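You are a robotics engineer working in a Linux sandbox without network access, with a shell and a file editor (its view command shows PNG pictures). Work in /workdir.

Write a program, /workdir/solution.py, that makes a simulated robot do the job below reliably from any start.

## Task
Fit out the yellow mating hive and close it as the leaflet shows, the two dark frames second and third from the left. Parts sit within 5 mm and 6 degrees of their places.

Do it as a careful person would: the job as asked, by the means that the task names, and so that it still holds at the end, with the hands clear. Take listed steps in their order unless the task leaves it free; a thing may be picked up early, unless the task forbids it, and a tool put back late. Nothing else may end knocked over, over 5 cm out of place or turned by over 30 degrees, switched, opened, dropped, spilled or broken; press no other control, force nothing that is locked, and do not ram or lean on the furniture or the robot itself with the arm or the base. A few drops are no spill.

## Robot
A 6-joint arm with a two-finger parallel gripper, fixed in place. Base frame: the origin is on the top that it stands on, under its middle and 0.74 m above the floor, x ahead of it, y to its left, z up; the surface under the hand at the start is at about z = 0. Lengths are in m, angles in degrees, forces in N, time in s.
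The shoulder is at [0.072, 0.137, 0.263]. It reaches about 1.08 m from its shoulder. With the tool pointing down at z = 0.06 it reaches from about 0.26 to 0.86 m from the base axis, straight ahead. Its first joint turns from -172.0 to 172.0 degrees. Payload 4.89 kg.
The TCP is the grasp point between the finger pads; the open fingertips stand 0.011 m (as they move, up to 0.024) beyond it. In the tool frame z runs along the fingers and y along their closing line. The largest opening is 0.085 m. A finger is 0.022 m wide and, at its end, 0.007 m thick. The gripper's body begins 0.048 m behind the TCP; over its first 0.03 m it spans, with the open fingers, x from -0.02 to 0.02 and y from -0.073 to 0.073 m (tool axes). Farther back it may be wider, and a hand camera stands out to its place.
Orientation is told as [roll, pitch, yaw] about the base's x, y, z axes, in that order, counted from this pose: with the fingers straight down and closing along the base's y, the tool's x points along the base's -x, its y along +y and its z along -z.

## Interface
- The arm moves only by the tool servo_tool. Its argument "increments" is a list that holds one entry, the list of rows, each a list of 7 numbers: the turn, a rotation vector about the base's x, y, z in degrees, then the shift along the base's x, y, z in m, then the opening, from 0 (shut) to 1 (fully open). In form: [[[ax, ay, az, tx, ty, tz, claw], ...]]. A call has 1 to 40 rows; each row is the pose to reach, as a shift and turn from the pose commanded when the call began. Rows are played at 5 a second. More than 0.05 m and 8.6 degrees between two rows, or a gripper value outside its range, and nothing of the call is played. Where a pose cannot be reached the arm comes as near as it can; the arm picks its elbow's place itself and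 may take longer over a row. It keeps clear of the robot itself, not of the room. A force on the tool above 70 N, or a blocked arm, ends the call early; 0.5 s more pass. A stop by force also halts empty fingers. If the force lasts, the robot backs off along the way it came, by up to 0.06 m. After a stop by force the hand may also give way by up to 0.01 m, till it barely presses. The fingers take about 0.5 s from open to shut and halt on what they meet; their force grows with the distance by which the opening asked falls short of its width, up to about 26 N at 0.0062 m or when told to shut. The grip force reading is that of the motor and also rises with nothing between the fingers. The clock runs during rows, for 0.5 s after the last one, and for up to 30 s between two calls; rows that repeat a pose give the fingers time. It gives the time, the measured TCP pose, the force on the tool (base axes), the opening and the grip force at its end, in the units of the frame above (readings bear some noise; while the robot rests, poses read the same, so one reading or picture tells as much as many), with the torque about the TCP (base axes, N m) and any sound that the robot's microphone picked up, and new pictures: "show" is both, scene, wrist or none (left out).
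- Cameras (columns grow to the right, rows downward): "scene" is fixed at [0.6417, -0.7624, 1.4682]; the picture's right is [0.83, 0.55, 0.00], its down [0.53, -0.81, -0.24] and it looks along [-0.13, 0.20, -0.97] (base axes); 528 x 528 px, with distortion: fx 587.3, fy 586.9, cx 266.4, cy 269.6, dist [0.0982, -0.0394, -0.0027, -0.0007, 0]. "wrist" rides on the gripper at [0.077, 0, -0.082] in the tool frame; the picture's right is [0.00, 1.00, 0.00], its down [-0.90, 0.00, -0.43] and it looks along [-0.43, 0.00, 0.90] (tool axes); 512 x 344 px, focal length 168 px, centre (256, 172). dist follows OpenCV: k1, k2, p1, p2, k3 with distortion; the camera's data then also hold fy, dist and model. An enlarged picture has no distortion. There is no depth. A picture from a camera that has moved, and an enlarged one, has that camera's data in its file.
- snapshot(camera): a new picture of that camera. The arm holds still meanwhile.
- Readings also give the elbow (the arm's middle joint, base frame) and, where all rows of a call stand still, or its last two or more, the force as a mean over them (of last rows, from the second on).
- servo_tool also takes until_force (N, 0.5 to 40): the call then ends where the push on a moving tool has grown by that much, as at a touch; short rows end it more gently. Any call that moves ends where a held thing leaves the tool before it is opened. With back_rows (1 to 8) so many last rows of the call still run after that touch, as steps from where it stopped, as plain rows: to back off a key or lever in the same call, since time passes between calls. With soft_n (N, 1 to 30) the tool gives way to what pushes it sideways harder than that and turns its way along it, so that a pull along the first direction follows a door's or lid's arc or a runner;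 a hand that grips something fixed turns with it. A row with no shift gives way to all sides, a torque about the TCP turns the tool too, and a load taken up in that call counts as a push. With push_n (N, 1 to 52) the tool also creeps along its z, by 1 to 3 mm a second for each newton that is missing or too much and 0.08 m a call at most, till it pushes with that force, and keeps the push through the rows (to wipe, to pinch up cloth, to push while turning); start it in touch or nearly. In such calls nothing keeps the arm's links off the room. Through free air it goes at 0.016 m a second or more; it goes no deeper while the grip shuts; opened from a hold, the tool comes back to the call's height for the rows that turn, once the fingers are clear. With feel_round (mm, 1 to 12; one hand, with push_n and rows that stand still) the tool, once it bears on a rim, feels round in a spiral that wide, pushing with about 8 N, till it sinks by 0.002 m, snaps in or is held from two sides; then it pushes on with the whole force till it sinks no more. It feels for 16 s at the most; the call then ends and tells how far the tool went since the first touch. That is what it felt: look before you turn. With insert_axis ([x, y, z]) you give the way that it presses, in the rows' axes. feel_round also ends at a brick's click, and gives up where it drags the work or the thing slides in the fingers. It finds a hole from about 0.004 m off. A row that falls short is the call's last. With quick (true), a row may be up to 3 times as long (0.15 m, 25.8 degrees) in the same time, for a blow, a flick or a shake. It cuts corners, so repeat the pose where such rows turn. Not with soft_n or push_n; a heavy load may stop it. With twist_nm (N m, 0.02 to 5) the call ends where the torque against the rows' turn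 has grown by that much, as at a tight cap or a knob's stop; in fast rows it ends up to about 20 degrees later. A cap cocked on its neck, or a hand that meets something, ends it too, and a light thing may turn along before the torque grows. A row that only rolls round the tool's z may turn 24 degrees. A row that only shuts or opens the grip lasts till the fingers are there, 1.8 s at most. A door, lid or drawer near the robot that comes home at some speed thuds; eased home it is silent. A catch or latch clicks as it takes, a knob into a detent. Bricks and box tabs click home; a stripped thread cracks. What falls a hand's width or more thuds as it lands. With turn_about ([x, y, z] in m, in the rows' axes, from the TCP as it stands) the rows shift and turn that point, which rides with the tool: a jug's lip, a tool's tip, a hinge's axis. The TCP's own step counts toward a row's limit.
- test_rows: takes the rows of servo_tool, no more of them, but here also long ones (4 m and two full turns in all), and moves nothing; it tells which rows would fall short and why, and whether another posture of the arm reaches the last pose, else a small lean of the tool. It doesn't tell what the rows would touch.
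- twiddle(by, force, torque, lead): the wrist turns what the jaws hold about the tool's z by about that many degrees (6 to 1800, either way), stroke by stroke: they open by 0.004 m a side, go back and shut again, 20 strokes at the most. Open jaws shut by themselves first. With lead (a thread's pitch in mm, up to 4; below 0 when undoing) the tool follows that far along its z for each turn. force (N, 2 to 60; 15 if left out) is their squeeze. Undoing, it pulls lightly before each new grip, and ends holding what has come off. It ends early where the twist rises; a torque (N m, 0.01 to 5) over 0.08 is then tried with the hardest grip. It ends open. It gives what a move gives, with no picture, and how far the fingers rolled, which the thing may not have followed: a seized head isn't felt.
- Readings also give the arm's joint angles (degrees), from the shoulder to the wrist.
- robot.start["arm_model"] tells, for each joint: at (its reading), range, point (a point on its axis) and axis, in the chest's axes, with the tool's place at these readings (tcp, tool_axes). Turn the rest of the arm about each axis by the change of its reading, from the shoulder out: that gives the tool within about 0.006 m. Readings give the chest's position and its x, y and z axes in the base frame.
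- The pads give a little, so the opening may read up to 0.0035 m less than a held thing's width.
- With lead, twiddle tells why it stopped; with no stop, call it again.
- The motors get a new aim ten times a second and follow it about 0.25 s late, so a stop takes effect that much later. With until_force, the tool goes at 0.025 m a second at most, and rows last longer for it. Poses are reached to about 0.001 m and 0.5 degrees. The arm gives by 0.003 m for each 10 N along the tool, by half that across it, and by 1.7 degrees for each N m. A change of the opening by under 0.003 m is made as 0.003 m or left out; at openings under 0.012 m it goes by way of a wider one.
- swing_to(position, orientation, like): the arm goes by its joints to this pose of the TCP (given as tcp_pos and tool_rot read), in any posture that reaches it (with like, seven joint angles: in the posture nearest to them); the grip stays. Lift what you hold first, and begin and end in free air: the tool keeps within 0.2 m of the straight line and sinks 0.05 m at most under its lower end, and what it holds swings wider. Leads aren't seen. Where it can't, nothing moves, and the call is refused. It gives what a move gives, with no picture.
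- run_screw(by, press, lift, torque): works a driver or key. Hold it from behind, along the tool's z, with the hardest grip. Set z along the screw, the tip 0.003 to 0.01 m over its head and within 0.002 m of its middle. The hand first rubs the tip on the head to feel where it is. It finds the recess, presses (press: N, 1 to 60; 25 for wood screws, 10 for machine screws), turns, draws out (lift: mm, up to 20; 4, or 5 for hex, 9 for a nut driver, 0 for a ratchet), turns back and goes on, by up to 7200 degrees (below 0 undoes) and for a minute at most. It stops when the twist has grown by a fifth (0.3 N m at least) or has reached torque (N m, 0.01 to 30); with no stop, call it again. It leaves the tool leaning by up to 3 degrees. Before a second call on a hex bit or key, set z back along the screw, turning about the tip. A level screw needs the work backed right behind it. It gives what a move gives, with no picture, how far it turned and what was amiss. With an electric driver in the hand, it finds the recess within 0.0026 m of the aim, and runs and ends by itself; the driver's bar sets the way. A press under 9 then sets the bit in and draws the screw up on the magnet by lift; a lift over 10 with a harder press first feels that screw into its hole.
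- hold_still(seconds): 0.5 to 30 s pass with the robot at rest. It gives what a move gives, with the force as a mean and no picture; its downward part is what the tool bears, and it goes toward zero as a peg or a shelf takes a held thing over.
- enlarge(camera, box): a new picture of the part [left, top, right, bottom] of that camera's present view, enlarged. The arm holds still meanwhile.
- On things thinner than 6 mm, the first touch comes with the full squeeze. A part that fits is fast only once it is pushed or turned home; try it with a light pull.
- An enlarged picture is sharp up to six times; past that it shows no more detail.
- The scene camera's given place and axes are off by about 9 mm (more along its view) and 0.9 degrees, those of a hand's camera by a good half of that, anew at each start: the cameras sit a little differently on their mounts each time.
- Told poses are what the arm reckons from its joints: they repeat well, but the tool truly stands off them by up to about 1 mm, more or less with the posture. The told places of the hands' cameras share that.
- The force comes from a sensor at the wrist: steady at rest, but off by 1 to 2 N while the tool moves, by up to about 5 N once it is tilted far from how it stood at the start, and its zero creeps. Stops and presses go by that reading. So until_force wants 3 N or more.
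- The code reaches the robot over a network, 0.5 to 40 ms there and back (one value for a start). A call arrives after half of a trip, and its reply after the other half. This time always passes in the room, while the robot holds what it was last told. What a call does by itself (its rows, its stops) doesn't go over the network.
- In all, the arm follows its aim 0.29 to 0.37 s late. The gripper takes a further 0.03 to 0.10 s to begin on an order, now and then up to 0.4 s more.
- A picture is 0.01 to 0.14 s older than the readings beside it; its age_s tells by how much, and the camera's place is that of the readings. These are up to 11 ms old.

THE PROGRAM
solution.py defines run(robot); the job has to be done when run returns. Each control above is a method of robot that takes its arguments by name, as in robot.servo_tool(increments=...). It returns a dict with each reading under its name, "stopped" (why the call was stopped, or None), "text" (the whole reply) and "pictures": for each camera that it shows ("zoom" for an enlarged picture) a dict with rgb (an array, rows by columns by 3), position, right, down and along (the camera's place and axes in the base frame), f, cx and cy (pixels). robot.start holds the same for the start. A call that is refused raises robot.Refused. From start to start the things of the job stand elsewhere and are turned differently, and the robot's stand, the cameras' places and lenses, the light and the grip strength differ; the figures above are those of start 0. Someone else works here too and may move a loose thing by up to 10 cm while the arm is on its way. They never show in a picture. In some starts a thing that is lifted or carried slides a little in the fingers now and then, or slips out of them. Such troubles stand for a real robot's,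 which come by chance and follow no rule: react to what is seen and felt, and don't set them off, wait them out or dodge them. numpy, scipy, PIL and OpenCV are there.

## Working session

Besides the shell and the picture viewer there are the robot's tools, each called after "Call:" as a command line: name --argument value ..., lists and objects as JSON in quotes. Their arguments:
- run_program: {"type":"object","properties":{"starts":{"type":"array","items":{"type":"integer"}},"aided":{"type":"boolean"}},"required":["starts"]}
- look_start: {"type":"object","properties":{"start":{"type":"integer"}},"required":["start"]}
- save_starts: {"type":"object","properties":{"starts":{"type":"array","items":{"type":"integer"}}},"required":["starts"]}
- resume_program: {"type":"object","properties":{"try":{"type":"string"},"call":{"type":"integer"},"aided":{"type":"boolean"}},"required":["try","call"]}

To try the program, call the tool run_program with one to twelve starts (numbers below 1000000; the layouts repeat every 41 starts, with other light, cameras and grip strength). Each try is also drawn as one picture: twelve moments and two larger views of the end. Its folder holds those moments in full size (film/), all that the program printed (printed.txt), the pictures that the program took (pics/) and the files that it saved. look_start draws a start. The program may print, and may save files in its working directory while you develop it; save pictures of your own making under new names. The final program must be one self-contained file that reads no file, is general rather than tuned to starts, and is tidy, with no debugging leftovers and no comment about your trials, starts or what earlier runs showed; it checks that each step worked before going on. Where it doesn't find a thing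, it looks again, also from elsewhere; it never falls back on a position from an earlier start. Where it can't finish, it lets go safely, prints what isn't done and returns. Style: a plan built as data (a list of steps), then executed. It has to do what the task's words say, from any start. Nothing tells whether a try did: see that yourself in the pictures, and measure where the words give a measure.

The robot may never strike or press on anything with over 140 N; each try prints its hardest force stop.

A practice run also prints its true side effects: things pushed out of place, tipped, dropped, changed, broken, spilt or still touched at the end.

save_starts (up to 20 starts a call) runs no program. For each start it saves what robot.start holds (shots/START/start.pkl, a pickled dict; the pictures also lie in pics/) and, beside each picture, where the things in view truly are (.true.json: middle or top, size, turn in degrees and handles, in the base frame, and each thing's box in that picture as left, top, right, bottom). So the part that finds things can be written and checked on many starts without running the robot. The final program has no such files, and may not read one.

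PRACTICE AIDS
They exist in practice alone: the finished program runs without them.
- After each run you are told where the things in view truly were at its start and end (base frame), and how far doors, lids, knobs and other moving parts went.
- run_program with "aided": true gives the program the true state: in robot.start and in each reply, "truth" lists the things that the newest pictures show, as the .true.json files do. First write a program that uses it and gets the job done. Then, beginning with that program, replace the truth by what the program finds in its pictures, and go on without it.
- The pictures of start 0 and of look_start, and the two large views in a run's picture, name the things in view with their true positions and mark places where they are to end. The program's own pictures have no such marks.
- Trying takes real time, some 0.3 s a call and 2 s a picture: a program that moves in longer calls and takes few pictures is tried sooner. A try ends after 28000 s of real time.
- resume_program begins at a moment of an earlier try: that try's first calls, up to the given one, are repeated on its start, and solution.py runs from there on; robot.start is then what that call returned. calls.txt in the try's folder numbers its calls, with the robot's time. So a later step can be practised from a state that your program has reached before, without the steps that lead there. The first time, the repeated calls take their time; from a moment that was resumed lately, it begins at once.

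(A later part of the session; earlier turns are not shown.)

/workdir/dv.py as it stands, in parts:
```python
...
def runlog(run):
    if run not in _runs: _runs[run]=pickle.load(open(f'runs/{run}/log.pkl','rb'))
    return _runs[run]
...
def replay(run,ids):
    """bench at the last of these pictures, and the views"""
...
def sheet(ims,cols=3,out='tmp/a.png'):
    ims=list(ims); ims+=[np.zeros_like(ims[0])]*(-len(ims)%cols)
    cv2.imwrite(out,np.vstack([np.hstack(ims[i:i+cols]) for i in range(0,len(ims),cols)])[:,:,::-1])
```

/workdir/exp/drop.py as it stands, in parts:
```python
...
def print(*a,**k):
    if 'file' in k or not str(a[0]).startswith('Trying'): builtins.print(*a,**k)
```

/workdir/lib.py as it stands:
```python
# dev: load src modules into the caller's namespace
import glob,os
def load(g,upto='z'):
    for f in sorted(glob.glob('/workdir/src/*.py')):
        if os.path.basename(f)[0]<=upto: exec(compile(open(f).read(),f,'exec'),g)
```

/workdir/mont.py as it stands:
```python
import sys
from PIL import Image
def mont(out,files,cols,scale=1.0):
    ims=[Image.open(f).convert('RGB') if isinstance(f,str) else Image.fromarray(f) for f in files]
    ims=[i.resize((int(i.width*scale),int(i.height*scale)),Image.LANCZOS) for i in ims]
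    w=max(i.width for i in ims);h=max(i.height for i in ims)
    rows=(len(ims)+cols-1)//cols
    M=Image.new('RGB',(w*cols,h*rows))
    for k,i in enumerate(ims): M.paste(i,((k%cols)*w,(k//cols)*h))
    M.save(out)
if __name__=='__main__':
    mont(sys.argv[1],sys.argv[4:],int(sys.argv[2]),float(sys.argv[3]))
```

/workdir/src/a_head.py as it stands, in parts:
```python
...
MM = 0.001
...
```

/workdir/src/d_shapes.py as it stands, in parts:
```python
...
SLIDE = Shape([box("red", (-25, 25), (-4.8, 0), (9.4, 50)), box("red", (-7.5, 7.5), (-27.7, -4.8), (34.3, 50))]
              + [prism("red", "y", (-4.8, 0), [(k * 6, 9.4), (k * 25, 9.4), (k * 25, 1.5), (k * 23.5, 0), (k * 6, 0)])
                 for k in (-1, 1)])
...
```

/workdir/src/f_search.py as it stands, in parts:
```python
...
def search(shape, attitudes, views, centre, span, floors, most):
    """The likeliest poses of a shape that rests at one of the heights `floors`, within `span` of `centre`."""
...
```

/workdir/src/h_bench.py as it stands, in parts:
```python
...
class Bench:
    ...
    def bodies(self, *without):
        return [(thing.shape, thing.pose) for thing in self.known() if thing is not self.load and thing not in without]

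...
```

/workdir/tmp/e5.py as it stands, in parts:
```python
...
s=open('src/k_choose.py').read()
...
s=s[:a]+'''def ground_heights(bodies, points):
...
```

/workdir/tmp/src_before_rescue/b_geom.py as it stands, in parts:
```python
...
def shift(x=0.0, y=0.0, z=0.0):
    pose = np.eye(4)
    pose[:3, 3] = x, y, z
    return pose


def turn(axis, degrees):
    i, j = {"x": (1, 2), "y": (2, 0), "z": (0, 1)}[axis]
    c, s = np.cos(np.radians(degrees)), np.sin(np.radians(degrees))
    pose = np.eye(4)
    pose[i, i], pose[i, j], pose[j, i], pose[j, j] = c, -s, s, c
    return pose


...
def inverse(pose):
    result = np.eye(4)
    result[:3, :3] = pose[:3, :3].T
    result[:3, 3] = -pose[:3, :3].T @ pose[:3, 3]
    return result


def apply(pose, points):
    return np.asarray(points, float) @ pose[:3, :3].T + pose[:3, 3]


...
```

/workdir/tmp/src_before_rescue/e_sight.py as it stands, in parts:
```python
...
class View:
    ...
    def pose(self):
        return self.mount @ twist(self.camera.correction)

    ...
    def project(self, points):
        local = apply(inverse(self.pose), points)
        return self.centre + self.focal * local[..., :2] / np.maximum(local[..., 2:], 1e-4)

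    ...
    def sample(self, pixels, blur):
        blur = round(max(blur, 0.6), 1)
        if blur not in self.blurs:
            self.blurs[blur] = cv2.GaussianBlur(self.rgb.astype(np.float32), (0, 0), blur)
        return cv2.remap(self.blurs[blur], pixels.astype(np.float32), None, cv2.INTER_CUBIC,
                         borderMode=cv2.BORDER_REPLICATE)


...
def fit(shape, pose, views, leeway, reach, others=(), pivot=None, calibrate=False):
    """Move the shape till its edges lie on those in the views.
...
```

View /workdir/tmp/a.png

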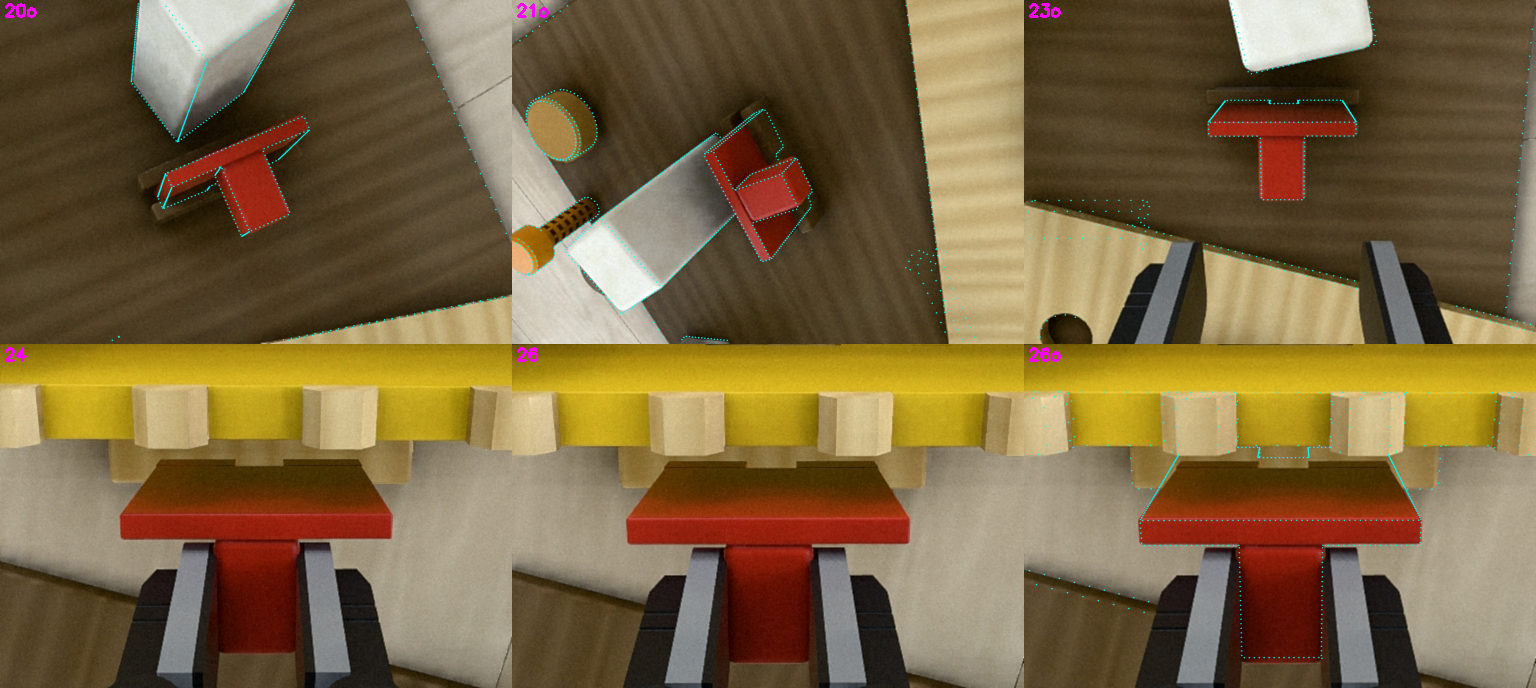

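```bash
cd /workdir && for r in runs/02[1-8]_start*; do grep -H ' load ' $r/log.txt 2>/dev/null; done | sed 's/  */ /g' | python3 -c "
import sys,re
n=0
for l in sys.stdin:
    m=re.search(r'tilt ([\d.]+)/([\d.na]+)',l); n+=1
    if m and m.group(2)!='nan' and abs(float(m.group(1))-float(m.group(2)))>1.6: print(l[5:].strip().replace('/log.txt','')[:170])
print(n)
" | head -60; echo; for r in runs/02[1-8]_start*; do grep -H ' load entrance' $r/log.txt 2>/dev/null | head -1; done | sed 's/  */ /g' | cut -c6-170
```

```text
022_start13: 306 956 1607 load candy block [127, 128] q [0.49 0.50] moved [-0.1 -0.4 0.1] [-0.0 -0.0 -0.0] err[-5.4 -3.7 -1.4] dyaw 0.2 tilt 0.5/10.0
022_start13: 311 964 1618 load candy block [129, 130] q [0.47 0.49] moved [-0.3 -0.2 -0.2] [-0.0 -0.0 -0.0] err[-4.8 -3.5 -0.9] dyaw 0.2 tilt 0.2/10.0
022_start13: 316 973 1629 load candy block [131, 132] q [0.51 0.43] moved [-0.2 -0.0 0.4] [-0.0 -0.1 -0.0] err[-4.9 -3.5 -1.0] dyaw 0.1 tilt 0.1/10.0
022_start13: 321 981 1640 load candy block [133, 134] q [0.49 0.50] moved [-0.2 0.1 0.2] [-0.0 -0.0 -0.0] err[-5.1 -3.4 -1.8] dyaw 0.6 tilt 0.3/10.0
022_start13: 326 990 1651 load candy block [135, 136] q [0.48 0.52] moved [-0.2 -0.2 -0.1] [-0.0 -0.0 -0.0] err[-4.3 -3.7 -2.0] dyaw 0.8 tilt 0.3/10.0
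022_start13: 331 998 1663 load candy block [137, 138] q [0.49 0.51] moved [-0.2 0.2 0.2] [-0.0 -0.1 0.0] err[-4.2 -3.9 -1.8] dyaw 0.2 tilt 0.2/10.0
022_start13: 336 1007 1675 load candy block [139, 140] q [0.50 0.39] moved [-0.1 0.1 0.4] [-0.0 -0.0 -0.0] err[-4.3 -3.2 -1.9] dyaw 0.6 tilt 0.2/10.0
022_start13: 341 1016 1687 load candy block [141, 142] q [0.48 0.53] moved [-0.1 -0.3 0.1] [-0.0 -0.1 -0.0] err[-3.8 -3.3 -1.9] dyaw -0.3 tilt 0.1/10.0
022_start13: 345 1028 1703 load candy block [143] q [0.38 0.46] moved [-0.3 0.3 -0.2] [-0.0 -0.1 0.0] err[-4.5 -2.7 -1.0] dyaw 0.3 tilt 10.3/1.0
022_start13: 349 1034 1709 load candy block [144] q [0.44 0.51] moved [-0.0 -0.1 0.3] [-0.0 -0.0 0.0] err[-4.5 -2.6 -1.3] dyaw 0.3 tilt 10.3/1.0
022_start13: 353 1045 1723 load candy block [145] q [0.19 0.29] moved [-8.4 -1.2 -0.7] [0.1 -11.0 -0.0] err[-0.4 -3.4 -1.4] dyaw 0.2 tilt 11.1/9.0
022_start13: 355 1048 1726 load candy block [146] q [0.28 0.39] moved [0.0 -0.5 0.1] [0.1 -0.0 0.0] err[-0.8 -3.0 -2.3] dyaw -0.2 tilt 0.6/3.0
022_start13:1131 3054 4219 load cork [460, 461] q [0.19 0.26] moved [-0.6 -0.3 -0.8] [0.0 0.0 0.0] err[1.1 -0.3 -0.4] dyaw 0.0 tilt 0.2/4.0
022_start13:1195 3275 4544 load queen cage [485] q [0.44 0.47] moved [1.0 0.7 1.1] [-0.1 -0.0 0.1] err[0.6 0.2 0.3] dyaw 0.0 tilt 0.3/2.0
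022_start14: 629 1562 1881 load queen cage [220, 221] q [0.51 0.51] moved [-0.5 -0.6 0.2] [-0.2 -0.1 0.0] err[-1.8 -1.2 0.9] dyaw 0.0 tilt 0.3/2.0
023_start0: 92 238 411 load entrance slide [32, 33] q [0.43 0.68] moved [-4.4 -1.2 1.3] [-0.0 -8.3 0.0] err[-1.2 -3.4 -3.8] dyaw 0.0 tilt 8.3/0.0
023_start0: 95 240 416 load entrance slide [34, 35] q [0.64 0.62] moved [0.0 0.2 0.0] [-0.0 -0.0 0.0] err[-1.6 -2.5 -4.1] dyaw -0.0 tilt 0.6/9.0
023_start0: 100 248 429 load entrance slide [36, 37] q [0.66 0.64] moved [0.1 -0.2 0.0] [-0.0 -0.0 0.0] err[-1.3 -2.7 -3.4] dyaw -0.1 tilt 0.4/9.0
023_start0: 103 250 434 load entrance slide [38, 39] q [0.67 0.64] moved [0.0 0.2 0.2] [-0.0 -0.0 0.0] err[-1.0 -2.6 -3.6] dyaw -0.1 tilt 0.3/9.0
023_start0: 108 258 446 load entrance slide [40, 41] q [0.68 0.64] moved [0.1 -0.1 -0.1] [-0.0 -0.0 0.0] err[-1.2 -3.0 -3.8] dyaw 0.3 tilt 0.4/9.0
023_start0: 111 260 451 load entrance slide [42, 43] q [0.66 0.63] moved [0.0 0.1 -0.1] [-0.0 -0.0 0.0] err[-0.7 -2.5 -3.6] dyaw 0.4 tilt 0.3/8.0
023_start0: 116 267 463 load entrance slide [44, 45] q [0.63 0.63] moved [0.0 0.1 -0.0] [0.0 -0.0 0.0] err[-0.8 -2.9 -4.0] dyaw 0.1 tilt 0.3/9.0
023_start0: 121 275 480 load entrance slide [46, 47] q [0.68 0.64] moved [-0.1 -0.0 -0.0] [-0.0 -0.0 0.0] err[-1.1 -2.7 -4.3] dyaw -0.4 tilt 0.3/9.0
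023_start0: 124 277 485 load entrance slide [48, 49] q [0.67 0.63] moved [-0.3 0.1 -0.0] [-0.0 -0.0 0.0] err[-0.6 -2.9 -4.2] dyaw 0.2 tilt 0.6/8.0
023_start0: 129 284 498 load entrance slide [50, 51] q [0.63 0.62] moved [0.2 0.0 0.2] [0.0 -0.0 0.0] err[-0.9 -2.7 -3.6] dyaw 0.1 tilt 0.3/9.0
023_start0: 132 286 503 load entrance slide [52, 53] q [0.67 0.63] moved [0.1 -0.0 0.0] [-0.0 -0.0 0.0] err[-1.2 -3.0 -4.3] dyaw -0.4 tilt 0.7/8.0
023_start0: 137 296 519 load entrance slide [54, 55] q [0.67 0.63] moved [-0.0 -0.1 -0.1] [-0.0 -0.0 0.0] err[-1.0 -3.3 -4.2] dyaw -0.2 tilt 0.2/9.0
023_start0: 140 298 525 load entrance slide [56, 57] q [0.68 0.63] moved [-0.0 -0.1 -0.2] [-0.0 0.0 0.0] err[-1.0 -2.7 -3.3] dyaw -0.1 tilt 0.6/8.0
023_start0: 145 306 539 load entrance slide [58, 59] q [0.70 0.64] moved [0.1 0.2 0.3] [0.0 -0.0 0.0] err[-0.8 -3.1 -3.4] dyaw 0.4 tilt 0.6/8.0
023_start0: 150 323 565 load entrance slide [60] q [0.63 0.51] moved [-0.5 -0.6 -0.8] [-0.0 0.0 -0.0] err[1.6 3.9 -3.9] dyaw -0.3 tilt 0.4/9.0
028_start24: 59 158 306 load entrance slide [24, 25] q [0.30 0.36] moved [-1.1 0.1 3.8] [0.0 -0.0 -0.0] err[-1.2 -0.9 -2.2] dyaw -0.4 tilt 0.1/4.0
028_start24: 64 165 314 load entrance slide [26, 27] q [0.38 0.34] moved [-0.1 -0.1 0.3] [0.0 -0.0 -0.0] err[-0.6 0.0 -1.9] dyaw -0.4 tilt 0.3/4.0
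028_start24: 69 171 322 load entrance slide [28, 29] q [0.37 0.33] moved [-0.2 -0.2 -0.1] [-0.0 -0.0 -0.0] err[-0.7 -0.0 -2.4] dyaw 0.2 tilt 0.2/4.0
028_start24: 74 178 330 load entrance slide [30, 31] q [0.35 0.32] moved [-0.1 0.3 0.3] [0.0 -0.0 -0.0] err[-0.7 0.1 -2.3] dyaw 0.2 tilt 0.3/4.0
028_start24: 79 185 339 load entrance slide [32, 33] q [0.37 0.34] moved [-0.2 -0.2 -0.0] [-0.0 -0.0 -0.0] err[-0.8 -0.0 -2.6] dyaw 0.2 tilt 0.3/4.0
028_start24: 84 192 348 load entrance slide [34, 35] q [0.36 0.32] moved [0.0 0.1 0.2] [0.0 -0.1 -0.0] err[-0.9 0.5 -2.3] dyaw 0.2 tilt 0.3/4.0
028_start24: 89 199 356 load entrance slide [36, 37] q [0.37 0.32] moved [-0.2 -0.0 -0.2] [0.0 -0.0 -0.0] err[-0.8 0.3 -2.9] dyaw 0.2 tilt 0.3/4.0
028_start24: 94 206 364 load entrance slide [38, 39] q [0.37 0.32] moved [0.1 0.1 0.3] [-0.0 -0.1 -0.0] err[-0.7 0.3 -2.3] dyaw 0.2 tilt 0.3/3.0
028_start5: 59 150 302 load entrance slide [24, 25] q [0.57 0.59] moved [-0.7 -0.2 1.2] [-0.0 -0.1 0.0] err[-0.4 -0.0 -0.1] dyaw 0.3 tilt 0.2/2.0
462

021_start10/log.txt: 70 180 335 load entrance slide [26, 27] q [0.49 0.46] moved [-0.7 0.2 -0.2] [-0.0 0.0 0.0] err[1.0 0.5 0.4] dyaw -0.4 tilt 0.3/1.0
021_start11/log.txt: 69 184 340 load entrance slide [26, 27] q [0.65 0.56] moved [-0.5 0.3 -0.7] [-0.2 -0.1 0.1] err[0.2 0.7 0.0] dyaw 0.9 tilt 0.3/0.0
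021_start4/log.txt: 68 178 344 load entrance slide [26, 27] q [0.61 0.65] moved [-1.5 0.2 0.2] [-0.1 -0.1 0.0] err[-0.3 0.6 0.3] dyaw -0.4 tilt 0.4/1.0
021_start6/log.txt: 60 160 319 load entrance slide [24, 25] q [0.59 0.52] moved [0.5 -0.0 -0.0] [0.0 0.0 0.1] err[0.1 0.4 0.4] dyaw 0.4 tilt 0.2/0.0
021_start7/log.txt: 70 190 340 load entrance slide [26, 27] q [0.73 0.72] moved [0.0 -0.2 0.3] [0.0 -0.0 -0.0] err[-0.3 0.0 -0.7] dyaw -0.2 tilt 0.4/1.0
021_start9/log.txt: 71 190 349 load entrance slide [26, 27] q [0.67 0.68] moved [-0.5 -0.1 0.1] [-0.0 0.0 0.0] err[0.2 -0.1 -0.5] dyaw 0.3 tilt 0.2/1.0
022_start12/log.txt: 97 243 324 load entrance slide [35, 36] q [0.68 0.64] moved [0.7 0.4 0.9] [0.1 -0.1 -0.0] err[0.6 -0.8 -0.5] dyaw 0.3 tilt 0.3/0.0
022_start13/log.txt: 101 283 420 load entrance slide [41] q [0.73 0.65] moved [-0.6 -0.2 0.1] [-0.0 -0.0 -0.0] err[-1.1 -0.2 -0.9] dyaw 0.2 tilt 90.3/91.0
022_start14/log.txt: 99 253 336 load entrance slide [35, 36] q [0.74 0.70] moved [-0.0 -1.4 0.1] [0.0 -0.1 -0.0] err[-0.8 -1.3 -0.2] dyaw 0.3 tilt 0.2/1.0
022_start16/log.txt: 87 212 278 load entrance slide [33, 34] q [0.66 0.57] moved [0.4 -0.0 0.5] [-0.0 -0.1 -0.0] err[0.2 -0.6 0.7] dyaw 0.4 tilt 0.5/1.0
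023_start0/log.txt: 73 190 349 load entrance slide [26, 27] q [0.77 0.72] moved [-0.3 0.1 0.3] [0.0 -0.0 -0.1] err[0.1 0.5 0.2] dyaw -0.6 tilt 0.2/0.0
023_start17/log.txt: 94 242 418 load entrance slide [38, 39] q [0.75 0.73] moved [-0.3 -1.5 0.1] [0.0 -0.0 -0.0] err[0.8 -0.7 0.7] dyaw 0.4 tilt 0.2/1.0
023_start18/log.txt: 81 207 376 load entrance slide [32, 33] q [0.71 0.66] moved [-1.4 -0.4 -1.2] [-0.0 -0.2 0.0] err[1.3 0.1 0.5] dyaw -0.4 tilt 0.4/1.0
023_start20/log.txt: 70 177 340 load entrance slide [26, 27] q [0.38 0.40] moved [0.2 -1.3 1.2] [-0.0 -0.0 0.0] err[0.7 -1.1 -1.1] dyaw -0.1 tilt 0.2/1.0
023_start21/log.txt: 68 166 308 load entrance slide [26, 27] q [0.47 0.50] moved [0.3 0.4 1.1] [0.0 -0.0 0.0] err[0.1 0.6 -0.7] dyaw 0.0 tilt 0.1/1.0
023_start22/log.txt: 104 261 455 load entrance slide [39, 40] q [0.73 0.74] moved [0.1 1.3 0.2] [-0.1 0.0 0.1] err[1.3 -0.1 -0.2] dyaw 0.4 tilt 0.2/0.0
028_start0/log.txt: 72 194 337 load entrance slide [26, 27] q [0.80 0.72] moved [-0.1 0.2 -0.3] [0.0 -0.1 -0.1] err[0.8 0.4 0.3] dyaw 0.1 tilt 0.2/1.0
028_start23/log.txt: 68 179 333 load entrance slide [26, 27] q [0.59 0.55] moved [0.2 0.3 0.1] [0.0 0.0 0.0] err[0.7 0.2 -0.7] dyaw 0.3 tilt 0.2/0.0
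028_start24/log.txt: 59 158 306 load entrance slide [24, 25] q [0.30 0.36] moved [-1.1 0.1 3.8] [0.0 -0.0 -0.0] err[-1.2 -0.9 -2.2] dyaw -0.4 tilt 0.1/4.0
028_start25/log.txt: 75 204 357 load entrance slide [26, 27] q [0.39 0.36] moved [-0.1 -0.5 -0.2] [-0.1 0.0 0.0] err[0.7 1.0 -0.1] dyaw 0.3 tilt 0.1/1.0
028_start5/log.txt: 59 150 302 load entrance slide [24, 25] q [0.57 0.59] moved [-0.7 -0.2 1.2] [-0.0 -0.1 0.0] err[-0.4 -0.0 -0.1] dyaw 0.3 tilt 0.2/2.0
028_start8/log.txt: 69 176 339 load entrance slide [26, 27] q [0.74 0.73] moved [0.6 0.4 0.7] [0.0 -0.0 0.0] err[0.3 -0.2 -0.6] dyaw 0.2 tilt 0.2/1.0
```

```bash
cd /workdir && cat > t41.py <<'EOF'
from dv import *
runs=sorted(r.split('/')[1] for r in glob.glob('runs/02[1-8]_start*/log.txt') if 'load entrance' in open(r).read())
ims=[]
for r in runs:
    l=[l for l in open(f'runs/{r}/log.txt') if 'load entrance' in l]
    ids=[int(x) for x in re.search(r'slide \[([\d, ]+)\]',l[1 if r=='023_start0' else 0]).group(1).split(',')]
    try: b,V=replay(r,ids[:1])
    except Exception as e: print(r,e); continue
    v=V[0]; T=b.arm.pose@b.load_pose
    P=apply(T,[(0.014,0,z*MM) for z in (46,38,30,20,10,4)])
    print(r,ids,(v.sample(v.project(P)[None],1)[0]*runlog(r)[0][ids[0]]['state']['gains']).astype(int).tolist())
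    im=cv2.resize(v.rgb,(384,258)); cv2.putText(im,r,(4,16),0,0.5,(255,0,255),1); ims.append(im)
sheet(ims,4)
EOF
python t41.py
```

```text
021_start10 [26, 27] [[132, 36, 5], [89, 31, 1], [67, 31, 0], [55, 32, 0], [57, 34, 1], [169, 142, 95]]
021_start11 [26, 27] [[132, 26, 16], [123, 47, 32], [118, 56, 35], [121, 54, 33], [126, 55, 34], [129, 58, 37]]
021_start4 [26, 27] [[159, 42, 27], [163, 46, 30], [164, 48, 31], [166, 49, 34], [165, 49, 34], [190, 155, 102]]
021_start6 [24, 25] [[141, 40, 29], [141, 31, 13], [145, 31, 14], [149, 32, 14], [127, 31, 6], [125, 73, 24]]
021_start7 [26, 27] [[115, 27, 17], [123, 29, 17], [126, 28, 16], [128, 28, 15], [127, 28, 15], [128, 28, 14]]
021_start9 [26, 27] [[125, 26, 7], [138, 30, 10], [156, 36, 15], [159, 37, 17], [156, 38, 17], [159, 39, 18]]
022_start12 [35, 36] [[131, 33, 10], [134, 35, 11], [135, 36, 10], [133, 31, 7], [135, 34, 10], [135, 33, 9]]
022_start13 [41] [[79, 66, 59], [111, 20, 12], [120, 24, 15], [130, 30, 18], [139, 35, 23], [145, 34, 20]]
022_start14 [35, 36] [[87, 36, 18], [105, 39, 21], [118, 43, 26], [125, 47, 28], [128, 52, 33], [130, 54, 36]]
022_start16 [33, 34] [[140, 96, 78], [163, 102, 83], [170, 105, 84], [177, 109, 88], [178, 114, 93], [134, 104, 84]]
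023_start0 [32, 33] [[158, 64, 52], [130, 60, 7], [106, 59, 4], [88, 55, 2], [87, 57, 1], [89, 58, 3]]
023_start17 [38, 39] [[33, 12, 4], [51, 31, 13], [74, 21, 9], [46, 10, 2], [42, 7, 0], [48, 5, 1]]
023_start18 [32, 33] [[135, 24, 8], [140, 27, 10], [140, 26, 9], [166, 77, 33], [158, 83, 34], [165, 85, 37]]
023_start20 [26, 27] [[134, 40, 8], [92, 36, 2], [75, 35, 0], [59, 35, 0], [60, 39, 0], [57, 37, 0]]
023_start21 [26, 27] [[148, 44, 9], [108, 39, 2], [82, 37, 0], [66, 39, 0], [57, 38, 0], [159, 136, 91]]
023_start22 [39, 40] [[92, 20, 4], [119, 27, 9], [130, 30, 10], [135, 31, 10], [136, 30, 10], [136, 30, 11]]
028_start0 [26, 27] [[66, 28, 7], [73, 33, 11], [97, 36, 16], [123, 45, 25], [129, 49, 28], [126, 45, 26]]
028_start23 [26, 27] [[112, 36, 2], [79, 35, 1], [67, 35, 0], [62, 36, 0], [63, 37, 0], [116, 88, 42]]
028_start24 [24, 25] [[146, 45, 16], [93, 43, 1], [74, 44, 2], [71, 47, 1], [130, 102, 51], [130, 102, 47]]
028_start25 [26, 27] [[122, 47, 1], [89, 45, 0], [82, 45, 1], [73, 45, 2], [71, 46, 1], [67, 42, 1]]
028_start5 [24, 25] [[129, 31, 13], [130, 32, 14], [127, 31, 13], [125, 31, 13], [123, 32, 15], [143, 118, 78]]
028_start8 [26, 27] [[127, 33, 19], [133, 35, 20], [136, 34, 19], [136, 34, 18], [134, 34, 16], [132, 34, 15]]
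```

View /workdir/tmp/a.png

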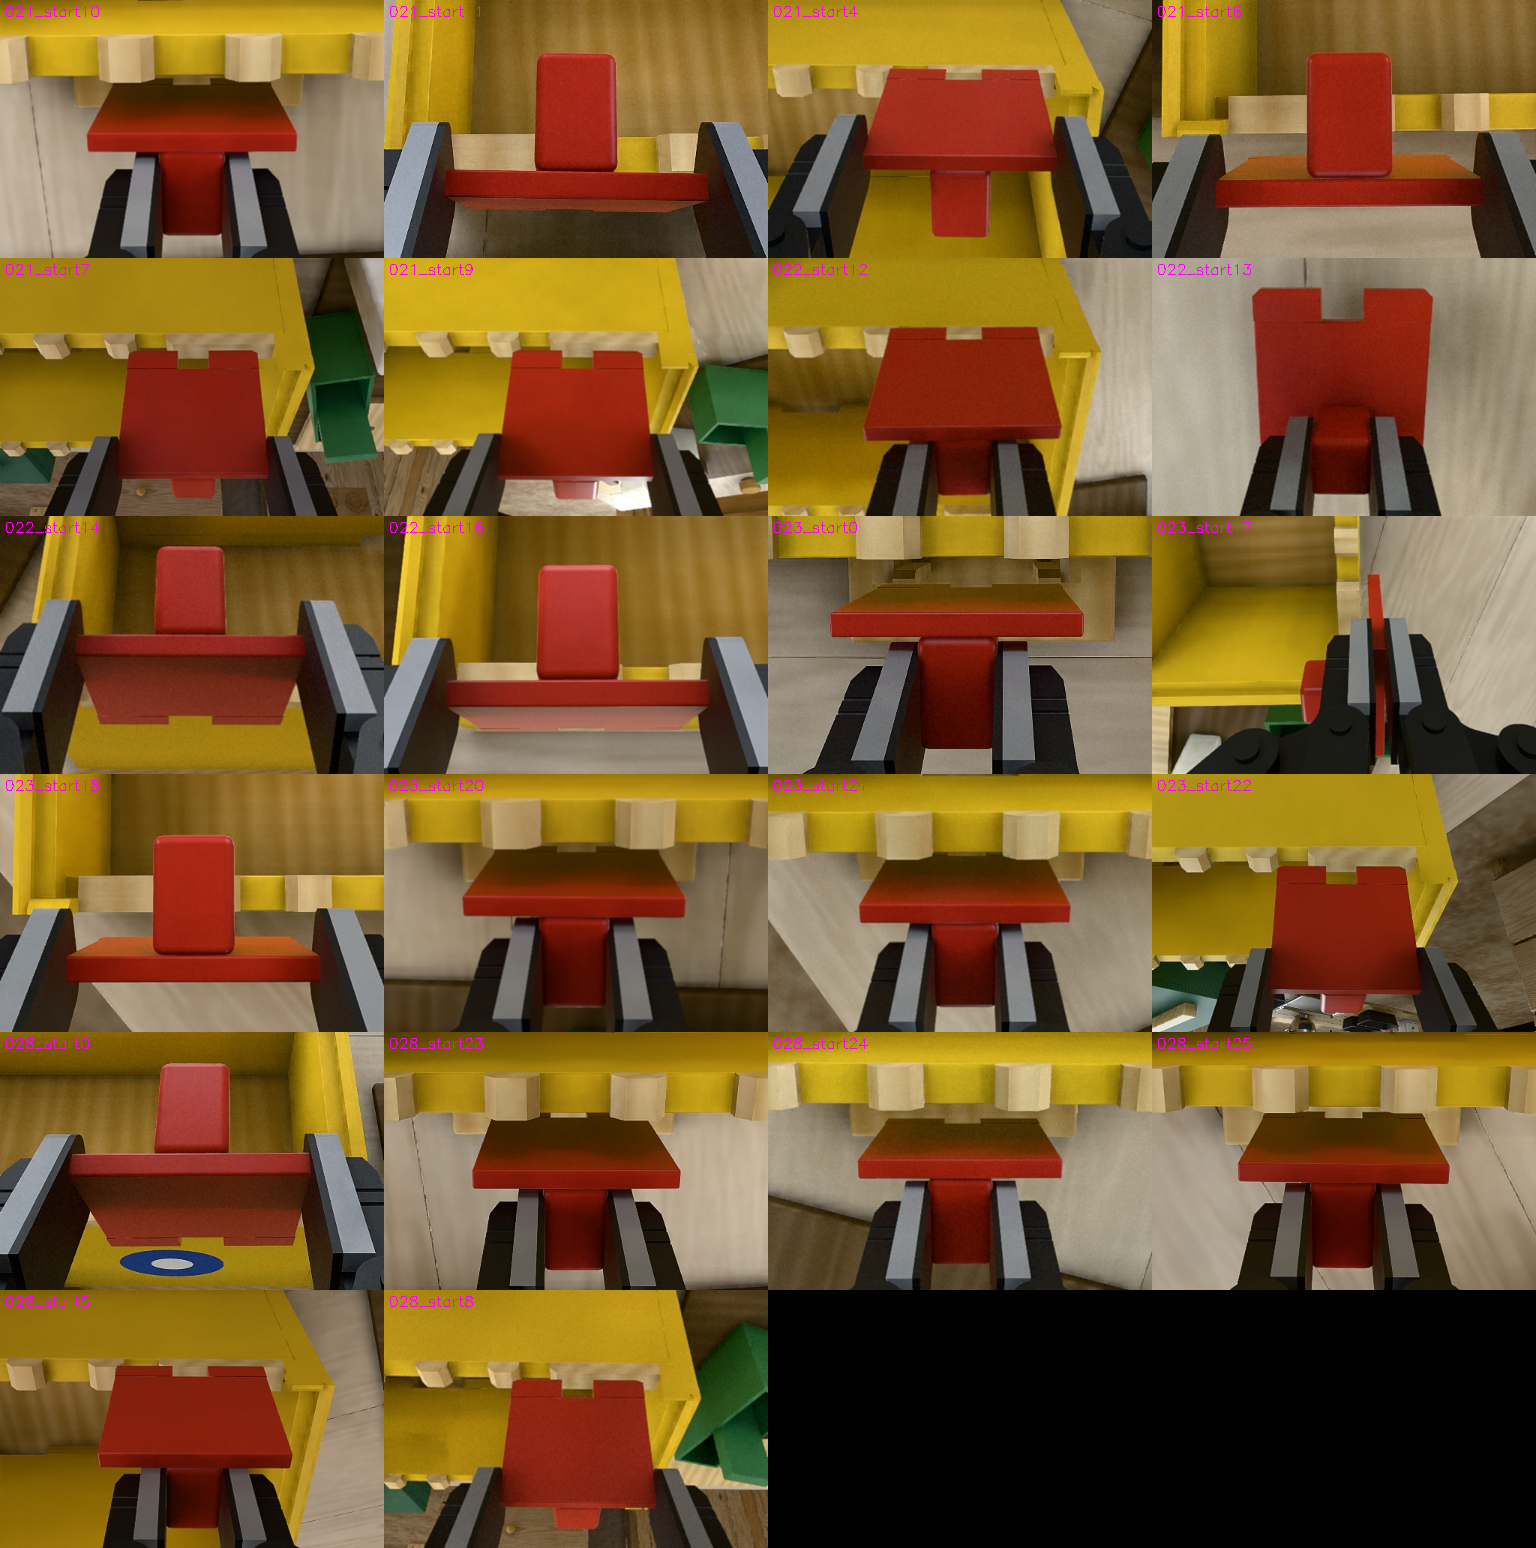

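```bash
cd /workdir && for r in 021_start10 023_start20 023_start21 028_start23 028_start24 028_start25 028_start5 021_start4; do echo "== $r"; grep -E 'entrance slide' runs/$r/log.txt | grep -E 'recognise|transfer|load' | sed -n '3,6p' | sed 's/  */ /g' | cut -c1-150; done; grep -A12 -m1 'transfer entrance' runs/028_start24/log.txt | cut -c1-200
```

```text
== 021_start10
 62 163 316 recognise entrance slide [22, 23, 24] True q [1.16] [868 222 32] err[-0.4 0.6 0.4] dyaw -0.2 tilt 2.9/3.0 0s
 62 163 316 transfer entrance slide to hive final cost 0.9 lean 12,10 width 15.0 open 39.0 rise 30 drop 0 grip [0.0 -21.3 61.5] 0s
 64 166 319 recognise entrance slide [25] True q [1.11] [868 221 33] err[-0.2 0.2 0.6] dyaw -0.3 tilt 2.9/3.0 0s
 70 180 335 load entrance slide [26, 27] q [0.49 0.46] moved [-0.7 0.2 -0.2] [-0.0 0.0 0.0] err[1.0 0.5 0.4] dyaw -0.4 tilt 0.3/1.0
== 023_start20
 62 160 315 recognise entrance slide [22, 23, 24] True q [1.07] [878 211 32] err[-0.6 -1.2 -0.1] dyaw -0.0 tilt 3.2/3.0 0s
 62 160 315 transfer entrance slide to hive final cost 0.9 lean 13,10 width 15.0 open 39.0 rise 30 drop 0 grip [0.0 -21.3 61.5] 0s
 64 164 319 recognise entrance slide [25] True q [1.19] [878 211 32] err[-0.7 -1.2 0.0] dyaw 0.3 tilt 3.2/3.0 0s
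 70 177 340 load entrance slide [26, 27] q [0.38 0.40] moved [0.2 -1.3 1.2] [-0.0 -0.0 0.0] err[0.7 -1.1 -1.1] dyaw -0.1 tilt 0.2/1.0
== 023_start21
 60 150 283 recognise entrance slide [22, 23, 24] True q [1.13] [868 220 32] err[-0.3 -0.5 0.3] dyaw -0.0 tilt 3.1/3.0 0s
 60 150 283 transfer entrance slide to hive final cost 0.8 lean 13,9 width 15.0 open 39.0 rise 30 drop 0 grip [0.0 -21.3 61.5] 0s
 62 153 288 recognise entrance slide [25] True q [1.21] [868 221 32] err[-0.0 -0.1 0.4] dyaw 0.2 tilt 3.1/3.0 0s
 68 166 308 load entrance slide [26, 27] q [0.47 0.50] moved [0.3 0.4 1.1] [0.0 -0.0 0.0] err[0.1 0.6 -0.7] dyaw 0.0 tilt 0.1/1.0
== 028_start23
 59 154 311 recognise entrance slide [22, 23, 24] True q [1.17 0.91 0.91 0.89] [886 221 24] err[0.4 -0.2 -0.9] dyaw -0.4 tilt 28.6/29.0 1s
 59 154 311 transfer entrance slide to hive final cost 3.0 lean 38,10 width 15.0 open 29.0 rise 30 drop 0 grip [0.0 -21.3 61.5] 1s
 62 165 319 recognise entrance slide [25] True q [1.28] [887 221 24] err[1.0 0.4 -0.8] dyaw -0.0 tilt 28.6/29.0 0s
 68 179 333 load entrance slide [26, 27] q [0.59 0.55] moved [0.2 0.3 0.1] [0.0 0.0 0.0] err[0.7 0.2 -0.7] dyaw 0.3 tilt 0.2/0.0
== 028_start24
 51 140 287 recognise entrance slide [20, 21, 22] True q [1.15] [855 283 33] err[-0.5 1.7 0.6] dyaw -0.0 tilt 3.8/3.0 0s
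 51 140 287 transfer entrance slide to hive final cost 0.9 lean 13,9 width 15.0 open 39.0 rise 30 drop 0 grip [0.0 -21.3 61.5] 0s
 53 143 290 recognise entrance slide [23] True q [1.07] [854 282 33] err[-0.5 1.5 0.6] dyaw 0.2 tilt 3.7/3.0 0s
 59 158 306 load entrance slide [24, 25] q [0.30 0.36] moved [-1.1 0.1 3.8] [0.0 -0.0 -0.0] err[-1.2 -0.9 -2.2] dyaw -0.4 tilt 0.1/4.0
== 028_start25
 63 167 319 recognise entrance slide [22, 23, 24] True q [1.17 1.04 1.02 1.01] [859 207 23] err[0.7 0.4 -0.9] dyaw -0.2 tilt 31.5/32.0 1s
 63 167 321 transfer entrance slide to hive final cost 4.8 lean 41,10 width 15.0 open 29.0 rise 30 drop 0 grip [0.0 -21.8 64.4] 2s
 67 180 331 recognise entrance slide [25] True q [1.16] [859 207 23] err[1.4 -0.1 -0.7] dyaw -0.4 tilt 31.6/32.0 0s
 75 204 357 load entrance slide [26, 27] q [0.39 0.36] moved [-0.1 -0.5 -0.2] [-0.1 0.0 0.0] err[0.7 1.0 -0.1] dyaw 0.3 tilt 0.1/1.0
== 028_start5
 51 128 276 recognise entrance slide [20, 21, 22] True q [1.21 1.01 0.98 0.92] [839 308 26] err[0.1 -0.7 1.0] dyaw -0.0 tilt 28.5/29.0 2s
 51 128 283 transfer entrance slide to hive REST cost 1.7 lean 18,9 width 15.0 open 39.0 rise 30 drop 0 grip [-0.0 -14.2 64.4] 8s
 53 137 289 recognise entrance slide [23] True q [1.22] [839 309 26] err[0.2 -0.3 0.9] dyaw 0.1 tilt 28.4/29.0 0s
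 59 150 302 load entrance slide [24, 25] q [0.57 0.59] moved [-0.7 -0.2 1.2] [-0.0 -0.1 0.0] err[-0.4 -0.0 -0.1] dyaw 0.3 tilt 0.2/2.0
== 021_start4
 60 158 320 recognise entrance slide [22, 23, 24] True q [1.24] [817 301 33] err[1.6 0.6 -0.4] dyaw -0.4 tilt 2.6/2.0 0s
 60 158 322 transfer entrance slide to hive REST cost 2.2 lean 2,0 width 50.0 open 74.0 rise 30 drop 0 grip [-0.0 -2.4 64.2] 2s
 62 164 327 recognise entrance slide [25] True q [1.16] [816 301 33] err[1.4 0.9 -0.4] dyaw -0.4 tilt 2.5/2.0 0s
 68 178 344 load entrance slide [26, 27] q [0.61 0.65] moved [-1.5 0.2 0.2] [-0.1 -0.1 0.0] err[-0.3 0.6 0.3] dyaw -0.4 tilt 0.4/1.0
  51   140   287  transfer entrance slide to hive final cost 0.9 lean 13,9 width 15.0 open 39.0 rise 30 drop 0 grip [0.0 -21.3 61.5] 0s
  51   140   287  > take entrance slide
  52   143   290    servo 11 [60 -18 -68]  z 131.6 F [0.0 0.2 0.1] w 39.3 g 0 
  53   143   290   pic 23 zoom 3.1 eye [836 307 229]
  53   143   290  recognise entrance slide [23] True q [1.07] [854 282 33] err[-0.5 1.5 0.6] dyaw 0.2 tilt 3.7/3.0 0s
  54   147   293    servo 17 [-10 11 -63] {'until_force': 4.0} z 68.7 F [0.1 0.0 1.3] w 39.3 g 0 
  55   149   295    servo 3 [0 0 0]  z 68.9 F [0.1 -0.1 1.7] w 16.0 g 42 
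  56   151   297    servo 8 [0 0 30] {'until_force': 12} z 98.5 F [-0.6 0.0 -0.5] w 16.0 g 41 
  56   151   297  > set_down 
  56   151   297  > line_up 
  57   158   305    servo 30 [-176 -192 25]  z 123.2 F [0.5 -0.5 -0.3] w 16.0 g 42 
  58   158   306   pic 24 zoom 3.9 eye [648 33 216]
  59   158   306   pic 25 zoom 1.0 eye [648 33 216]
```

```bash
cd /workdir && cat > t42.py <<'EOF'
# quality against swing for logged loads
from dv import *
SW=(-10,-7,-4,0,4,7,10)
out=[]
for r in sys.argv[1:]:
    for l in open(f'runs/{r}/log.txt'):
        m=re.search(r' load (.*?) \[([\d, ]+)\] q.*tilt ([\d.]+)/([\d.na]+)',l)
        if not m: continue
        ids=[int(x) for x in m.group(2).split(',')]
        if r=='023_start0' and ids[0]>34: continue
        if r=='028_start24' and ids[0]>26: continue
        try: b,V=replay(r,ids)
        except Exception as e: print(r,e); break
        tool=b.arm.pose; R=[]
        for sw in SW:
            ms=[fit(b.load.shape,shift(z=-d)@tool@turn('y',sw)@b.load_pose,V,(0.3,0.3,0.6,0.1,0.1,0.1),0.002,b.bodies()) for d in (0,0.004,0.008)]
            R.append([x.quality for x in ms])
        R=np.array(R); out.append((r,m.group(1),ids,float(m.group(3)),float(m.group(4)),R))
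        q=R.max(1); k=q.argmax()
        if (k!=3 and q[k]>1.08*q[3]) or abs(out[-1][3]-out[-1][4])>1.6: print(r,m.group(1),ids,m.group(3),m.group(4),np.round(q,2),'%.2f'%(q[k]/q[3]),flush=True)
pickle.dump(out,open('tmp/sw_%s.pkl'%sys.argv[1],'wb')); print(len(out))
EOF
export OMP_NUM_THREADS=1 OPENBLAS_NUM_THREADS=1; nproc; (timeout 570 python t42.py 028_start0 028_start5 028_start8 028_start24 023_start0 023_start17 023_start18 > tmp/m1.txt 2>&1 & timeout 570 python t42.py 028_start23 028_start25 022_start13 022_start14 023_start20 > tmp/m2.txt 2>&1; wait); cat tmp/m1.txt tmp/m2.txt
```

```text
1
028_start0 entrance slide [32, 33] 0.3 0.0 [0.54 0.65 0.25 0.42 0.33 0.32 0.33] 1.54
028_start0 entrance slide [34, 35] 0.4 0.0 [0.52 0.62 0.27 0.43 0.34 0.33 0.29] 1.42
028_start5 entrance slide [24, 25] 0.2 2.0 [0.38 0.48 0.76 0.59 0.29 0.18 0.13] 1.28
028_start5 cork [101, 102] 0.5 1.0 [0.44 0.5  0.49 0.44 0.33 0.31 0.29] 1.14
028_start24 entrance slide [24, 25] 0.1 4.0 [0.33 0.46 0.41 0.36 0.36 0.36 0.33] 1.26
028_start24 entrance slide [26, 27] 0.3 4.0 [0.28 0.34 0.38 0.38 0.42 0.38 0.34] 1.11
023_start0 entrance slide [32, 33] 8.3 0.0 [0.52 0.53 0.27 0.43 0.32 0.32 0.32] 1.24
023_start0 entrance slide [34, 35] 0.6 9.0 [0.22 0.3  0.32 0.64 0.33 0.36 0.4 ] 1.00
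84
022_start13 candy block [127, 128] 0.5 10.0 [0.38 0.41 0.46 0.49 0.3  0.23 0.19] 1.00
022_start13 candy block [129, 130] 0.2 10.0 [0.39 0.42 0.46 0.47 0.27 0.21 0.18] 1.00
022_start13 candy block [131, 132] 0.1 10.0 [0.4  0.46 0.49 0.51 0.34 0.22 0.18] 1.00
022_start13 candy block [133, 134] 0.3 10.0 [0.4  0.44 0.46 0.49 0.35 0.2  0.18] 1.00
022_start13 candy block [135, 136] 0.3 10.0 [0.41 0.47 0.49 0.48 0.28 0.22 0.16] 1.02
022_start13 candy block [137, 138] 0.2 10.0 [0.39 0.46 0.5  0.49 0.27 0.21 0.16] 1.01
022_start13 candy block [139, 140] 0.2 10.0 [0.39 0.48 0.47 0.5  0.34 0.2  0.17] 1.00
022_start13 candy block [141, 142] 0.1 10.0 [0.37 0.48 0.5  0.48 0.27 0.21 0.17] 1.04
022_start13 candy block [143] 10.3 1.0 [0.24 0.4  0.4  0.37 0.24 0.18 0.15] 1.06
022_start13 candy block [144] 10.3 1.0 [0.25 0.44 0.45 0.44 0.28 0.24 0.2 ] 1.01
022_start13 candy block [145] 11.1 9.0 [0.24 0.25 0.31 0.19 0.09 0.07 0.08] 1.61
022_start13 candy block [146] 0.6 3.0 [0.13 0.18 0.22 0.28 0.18 0.13 0.08] 1.00
022_start13 candy block [305] 0.5 1.0 [0.17 0.21 0.25 0.29 0.36 0.31 0.25] 1.25
022_start13 excluder [342] 26.0 26.0 [0.38 0.4  0.39 0.46 0.51 0.52 0.48] 1.13
022_start13 cork [460, 461] 0.2 4.0 [0.21 0.22 0.22 0.19 0.19 0.11 0.08] 1.16
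022_start13 queen cage [485] 0.3 2.0 [0.38 0.41 0.45 0.43 0.38 0.4  0.37] 1.03
022_start14 candy block [93] 0.2 0.0 [0.41 0.42 0.42 0.44 0.5  0.42 0.29] 1.14
022_start14 queen cage [220, 221] 0.3 2.0 [0.52 0.51 0.51 0.52 0.47 0.43 0.32] 1.01
023_start20 dark frame [65, 66] 0.4 0.0 [0.18 0.19 0.17 0.2  0.21 0.18 0.15] 1.09
145
```

```bash
cd /workdir && cat > t43.py <<'EOF'
# continuous swing for the slide
from dv import *
runs=sorted(r.split('/')[1] for r in glob.glob('runs/02[1-8]_start*/log.txt') if 'load entrance' in open(r).read())
for r in runs:
    for l in [l for l in open(f'runs/{r}/log.txt') if 'load entrance' in l][:3]:
        m=re.search(r' load (.*?) \[([\d, ]+)\] q.*tilt ([\d.]+)/([\d.na]+)',l)
        ids=[int(x) for x in m.group(2).split(',')]
        b,V=replay(r,ids); tool=b.arm.pose; T=tool@b.load_pose
        base=fit(SLIDE,T,V,(0.3,0.3,0.6,0.1,0.1,0.1),0.002,b.bodies())
        ms=[fit(SLIDE,tool@turn('y',sw)@b.load_pose,V,(0.5,0.3,0.6,0.1,1,0.1),0.002,b.bodies(),pivot=tool) for sw in (0,-4,4)]
        sw=lambda x:np.degrees(Rotation.from_matrix((inverse(tool)@x.pose@inverse(b.load_pose))[:3,:3]).as_rotvec()[1])
        print(r,ids,m.group(3),m.group(4),'w%.0f'%(b.load_width*1e3),'%.2f'%base.quality,['%.1f:%.2f'%(sw(x),x.quality) for x in ms],flush=True)
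EOF
python t43.py
```

```text
021_start10 [26, 27] 0.3 1.0 w15 0.49 ['-0.1:0.50', '-1.3:0.47', '0.5:0.50']
021_start11 [26, 27] 0.3 0.0 w50 0.65 ['-0.4:0.68', '-0.6:0.67', '2.8:0.70']
021_start11 [32, 33] 0.2 0.0 w15 0.53 ['-0.2:0.53', '-0.9:0.50', '0.5:0.52']
021_start4 [26, 27] 0.4 1.0 w50 0.60 ['-1.5:0.71', '-1.7:0.72', '-1.3:0.71']
021_start4 [32, 33] 0.3 0.0 w15 0.43 ['0.2:0.44', '-0.6:0.45', '1.3:0.43']
021_start6 [24, 25] 0.2 0.0 w50 0.59 ['0.1:0.59', '-0.5:0.52', '0.2:0.59']
021_start6 [30, 31] 0.3 0.0 w15 0.47 ['-0.0:0.47', '-1.1:0.49', '0.6:0.48']
021_start7 [26, 27] 0.4 1.0 w50 0.73 ['-0.1:0.73', '-0.5:0.73', '0.4:0.73']
021_start7 [32, 33] 0.0 0.0 w15 0.59 ['0.4:0.59', '-0.4:0.57', '1.1:0.58']
021_start9 [26, 27] 0.2 1.0 w50 0.67 ['0.2:0.68', '-0.3:0.67', '0.7:0.67']
021_start9 [32, 33] 0.1 0.0 w15 0.51 ['-0.3:0.51', '-1.2:0.48', '0.3:0.51']
022_start12 [35, 36] 0.3 0.0 w15 0.68 ['-0.5:0.71', '-0.7:0.72', '-0.3:0.70']
022_start12 [43, 44] 0.3 0.0 w15 0.47 ['-0.1:0.46', '-0.7:0.45', '0.6:0.49']
022_start13 [41] 90.3 91.0 w15 0.73 ['-0.6:0.75', '-1.9:0.74', '0.7:0.73']
022_start13 [48, 49] 0.2 0.0 w15 0.69 ['-1.0:0.71', '-3.3:0.72', '1.4:0.66']
022_start14 [35, 36] 0.2 1.0 w50 0.74 ['-0.3:0.74', '-0.5:0.74', '-0.1:0.75']
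022_start14 [43, 44] 0.2 1.0 w15 0.73 ['-0.4:0.75', '-0.7:0.74', '-0.3:0.75']
022_start16 [33, 34] 0.5 1.0 w50 0.66 ['-0.4:0.66', '-0.6:0.65', '3.7:0.42']
022_start16 [44, 45] 0.5 1.0 w15 0.66 ['-1.1:0.75', '-1.2:0.75', '-0.9:0.75']
023_start0 [26, 27] 0.2 0.0 w50 0.77 ['-0.1:0.77', '-0.3:0.76', '0.0:0.77']
023_start0 [32, 33] 8.3 0.0 w15 0.43 ['-6.6:0.33', '-7.1:0.61', '1.5:0.38']
023_start0 [34, 35] 0.6 9.0 w15 0.64 ['0.3:0.66', '-2.9:0.48', '1.6:0.42']
023_start17 [38, 39] 0.2 1.0 w5 0.77 ['-0.2:0.77', '-1.0:0.76', '0.7:0.76']
023_start17 [44, 45] 0.2 0.0 w15 0.50 ['0.1:0.50', '-0.3:0.49', '0.7:0.50']
023_start18 [32, 33] 0.4 1.0 w50 0.71 ['-0.5:0.73', '-1.6:0.56', '-0.4:0.72']
023_start18 [38, 39] 0.2 1.0 w15 0.76 ['-0.5:0.79', '-0.7:0.79', '-0.4:0.79']
023_start20 [26, 27] 0.2 1.0 w15 0.38 ['-0.2:0.38', '-1.2:0.36', '0.5:0.39']
023_start21 [26, 27] 0.1 1.0 w15 0.47 ['0.0:0.47', '-2.0:0.43', '1.2:0.51']
023_start22 [39, 40] 0.2 0.0 w50 0.73 ['0.6:0.73', '-0.0:0.73', '0.9:0.73']
023_start22 [48, 49] 0.1 0.0 w15 0.52 ['-0.0:0.53', '-0.6:0.51', '0.9:0.51']
028_start0 [26, 27] 0.2 1.0 w50 0.80 ['-0.6:0.81', '-0.8:0.79', '-0.4:0.81']
028_start0 [32, 33] 0.3 0.0 w15 0.42 ['-6.3:0.59', '-6.9:0.61', '1.3:0.39']
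028_start0 [34, 35] 0.4 0.0 w15 0.43 ['-3.8:0.36', '-7.1:0.64', '1.4:0.38']
028_start23 [26, 27] 0.2 0.0 w15 0.59 ['0.4:0.60', '-0.4:0.58', '1.3:0.59']
028_start24 [24, 25] 0.1 4.0 w15 0.30 ['-4.0:0.40', '-4.5:0.42', '0.1:0.30']
028_start24 [26, 27] 0.3 4.0 w15 0.38 ['-2.9:0.37', '-3.6:0.38', '-0.4:0.38']
028_start24 [28, 29] 0.2 4.0 w15 0.37 ['-2.4:0.36', '-3.5:0.39', '0.5:0.37']
028_start25 [26, 27] 0.1 1.0 w15 0.39 ['0.3:0.39', '-0.1:0.39', '1.2:0.41']
028_start5 [24, 25] 0.2 2.0 w15 0.57 ['-2.8:0.78', '-3.0:0.79', '-2.6:0.78']
028_start5 [30, 31] 0.0 0.0 w15 0.43 ['0.4:0.43', '0.0:0.43', '1.1:0.44']
028_start8 [26, 27] 0.2 1.0 w50 0.74 ['0.1:0.74', '-0.3:0.74', '0.6:0.73']
028_start8 [32, 33] 0.3 0.0 w15 0.43 ['-0.3:0.44', '-0.7:0.44', '0.3:0.45']
```

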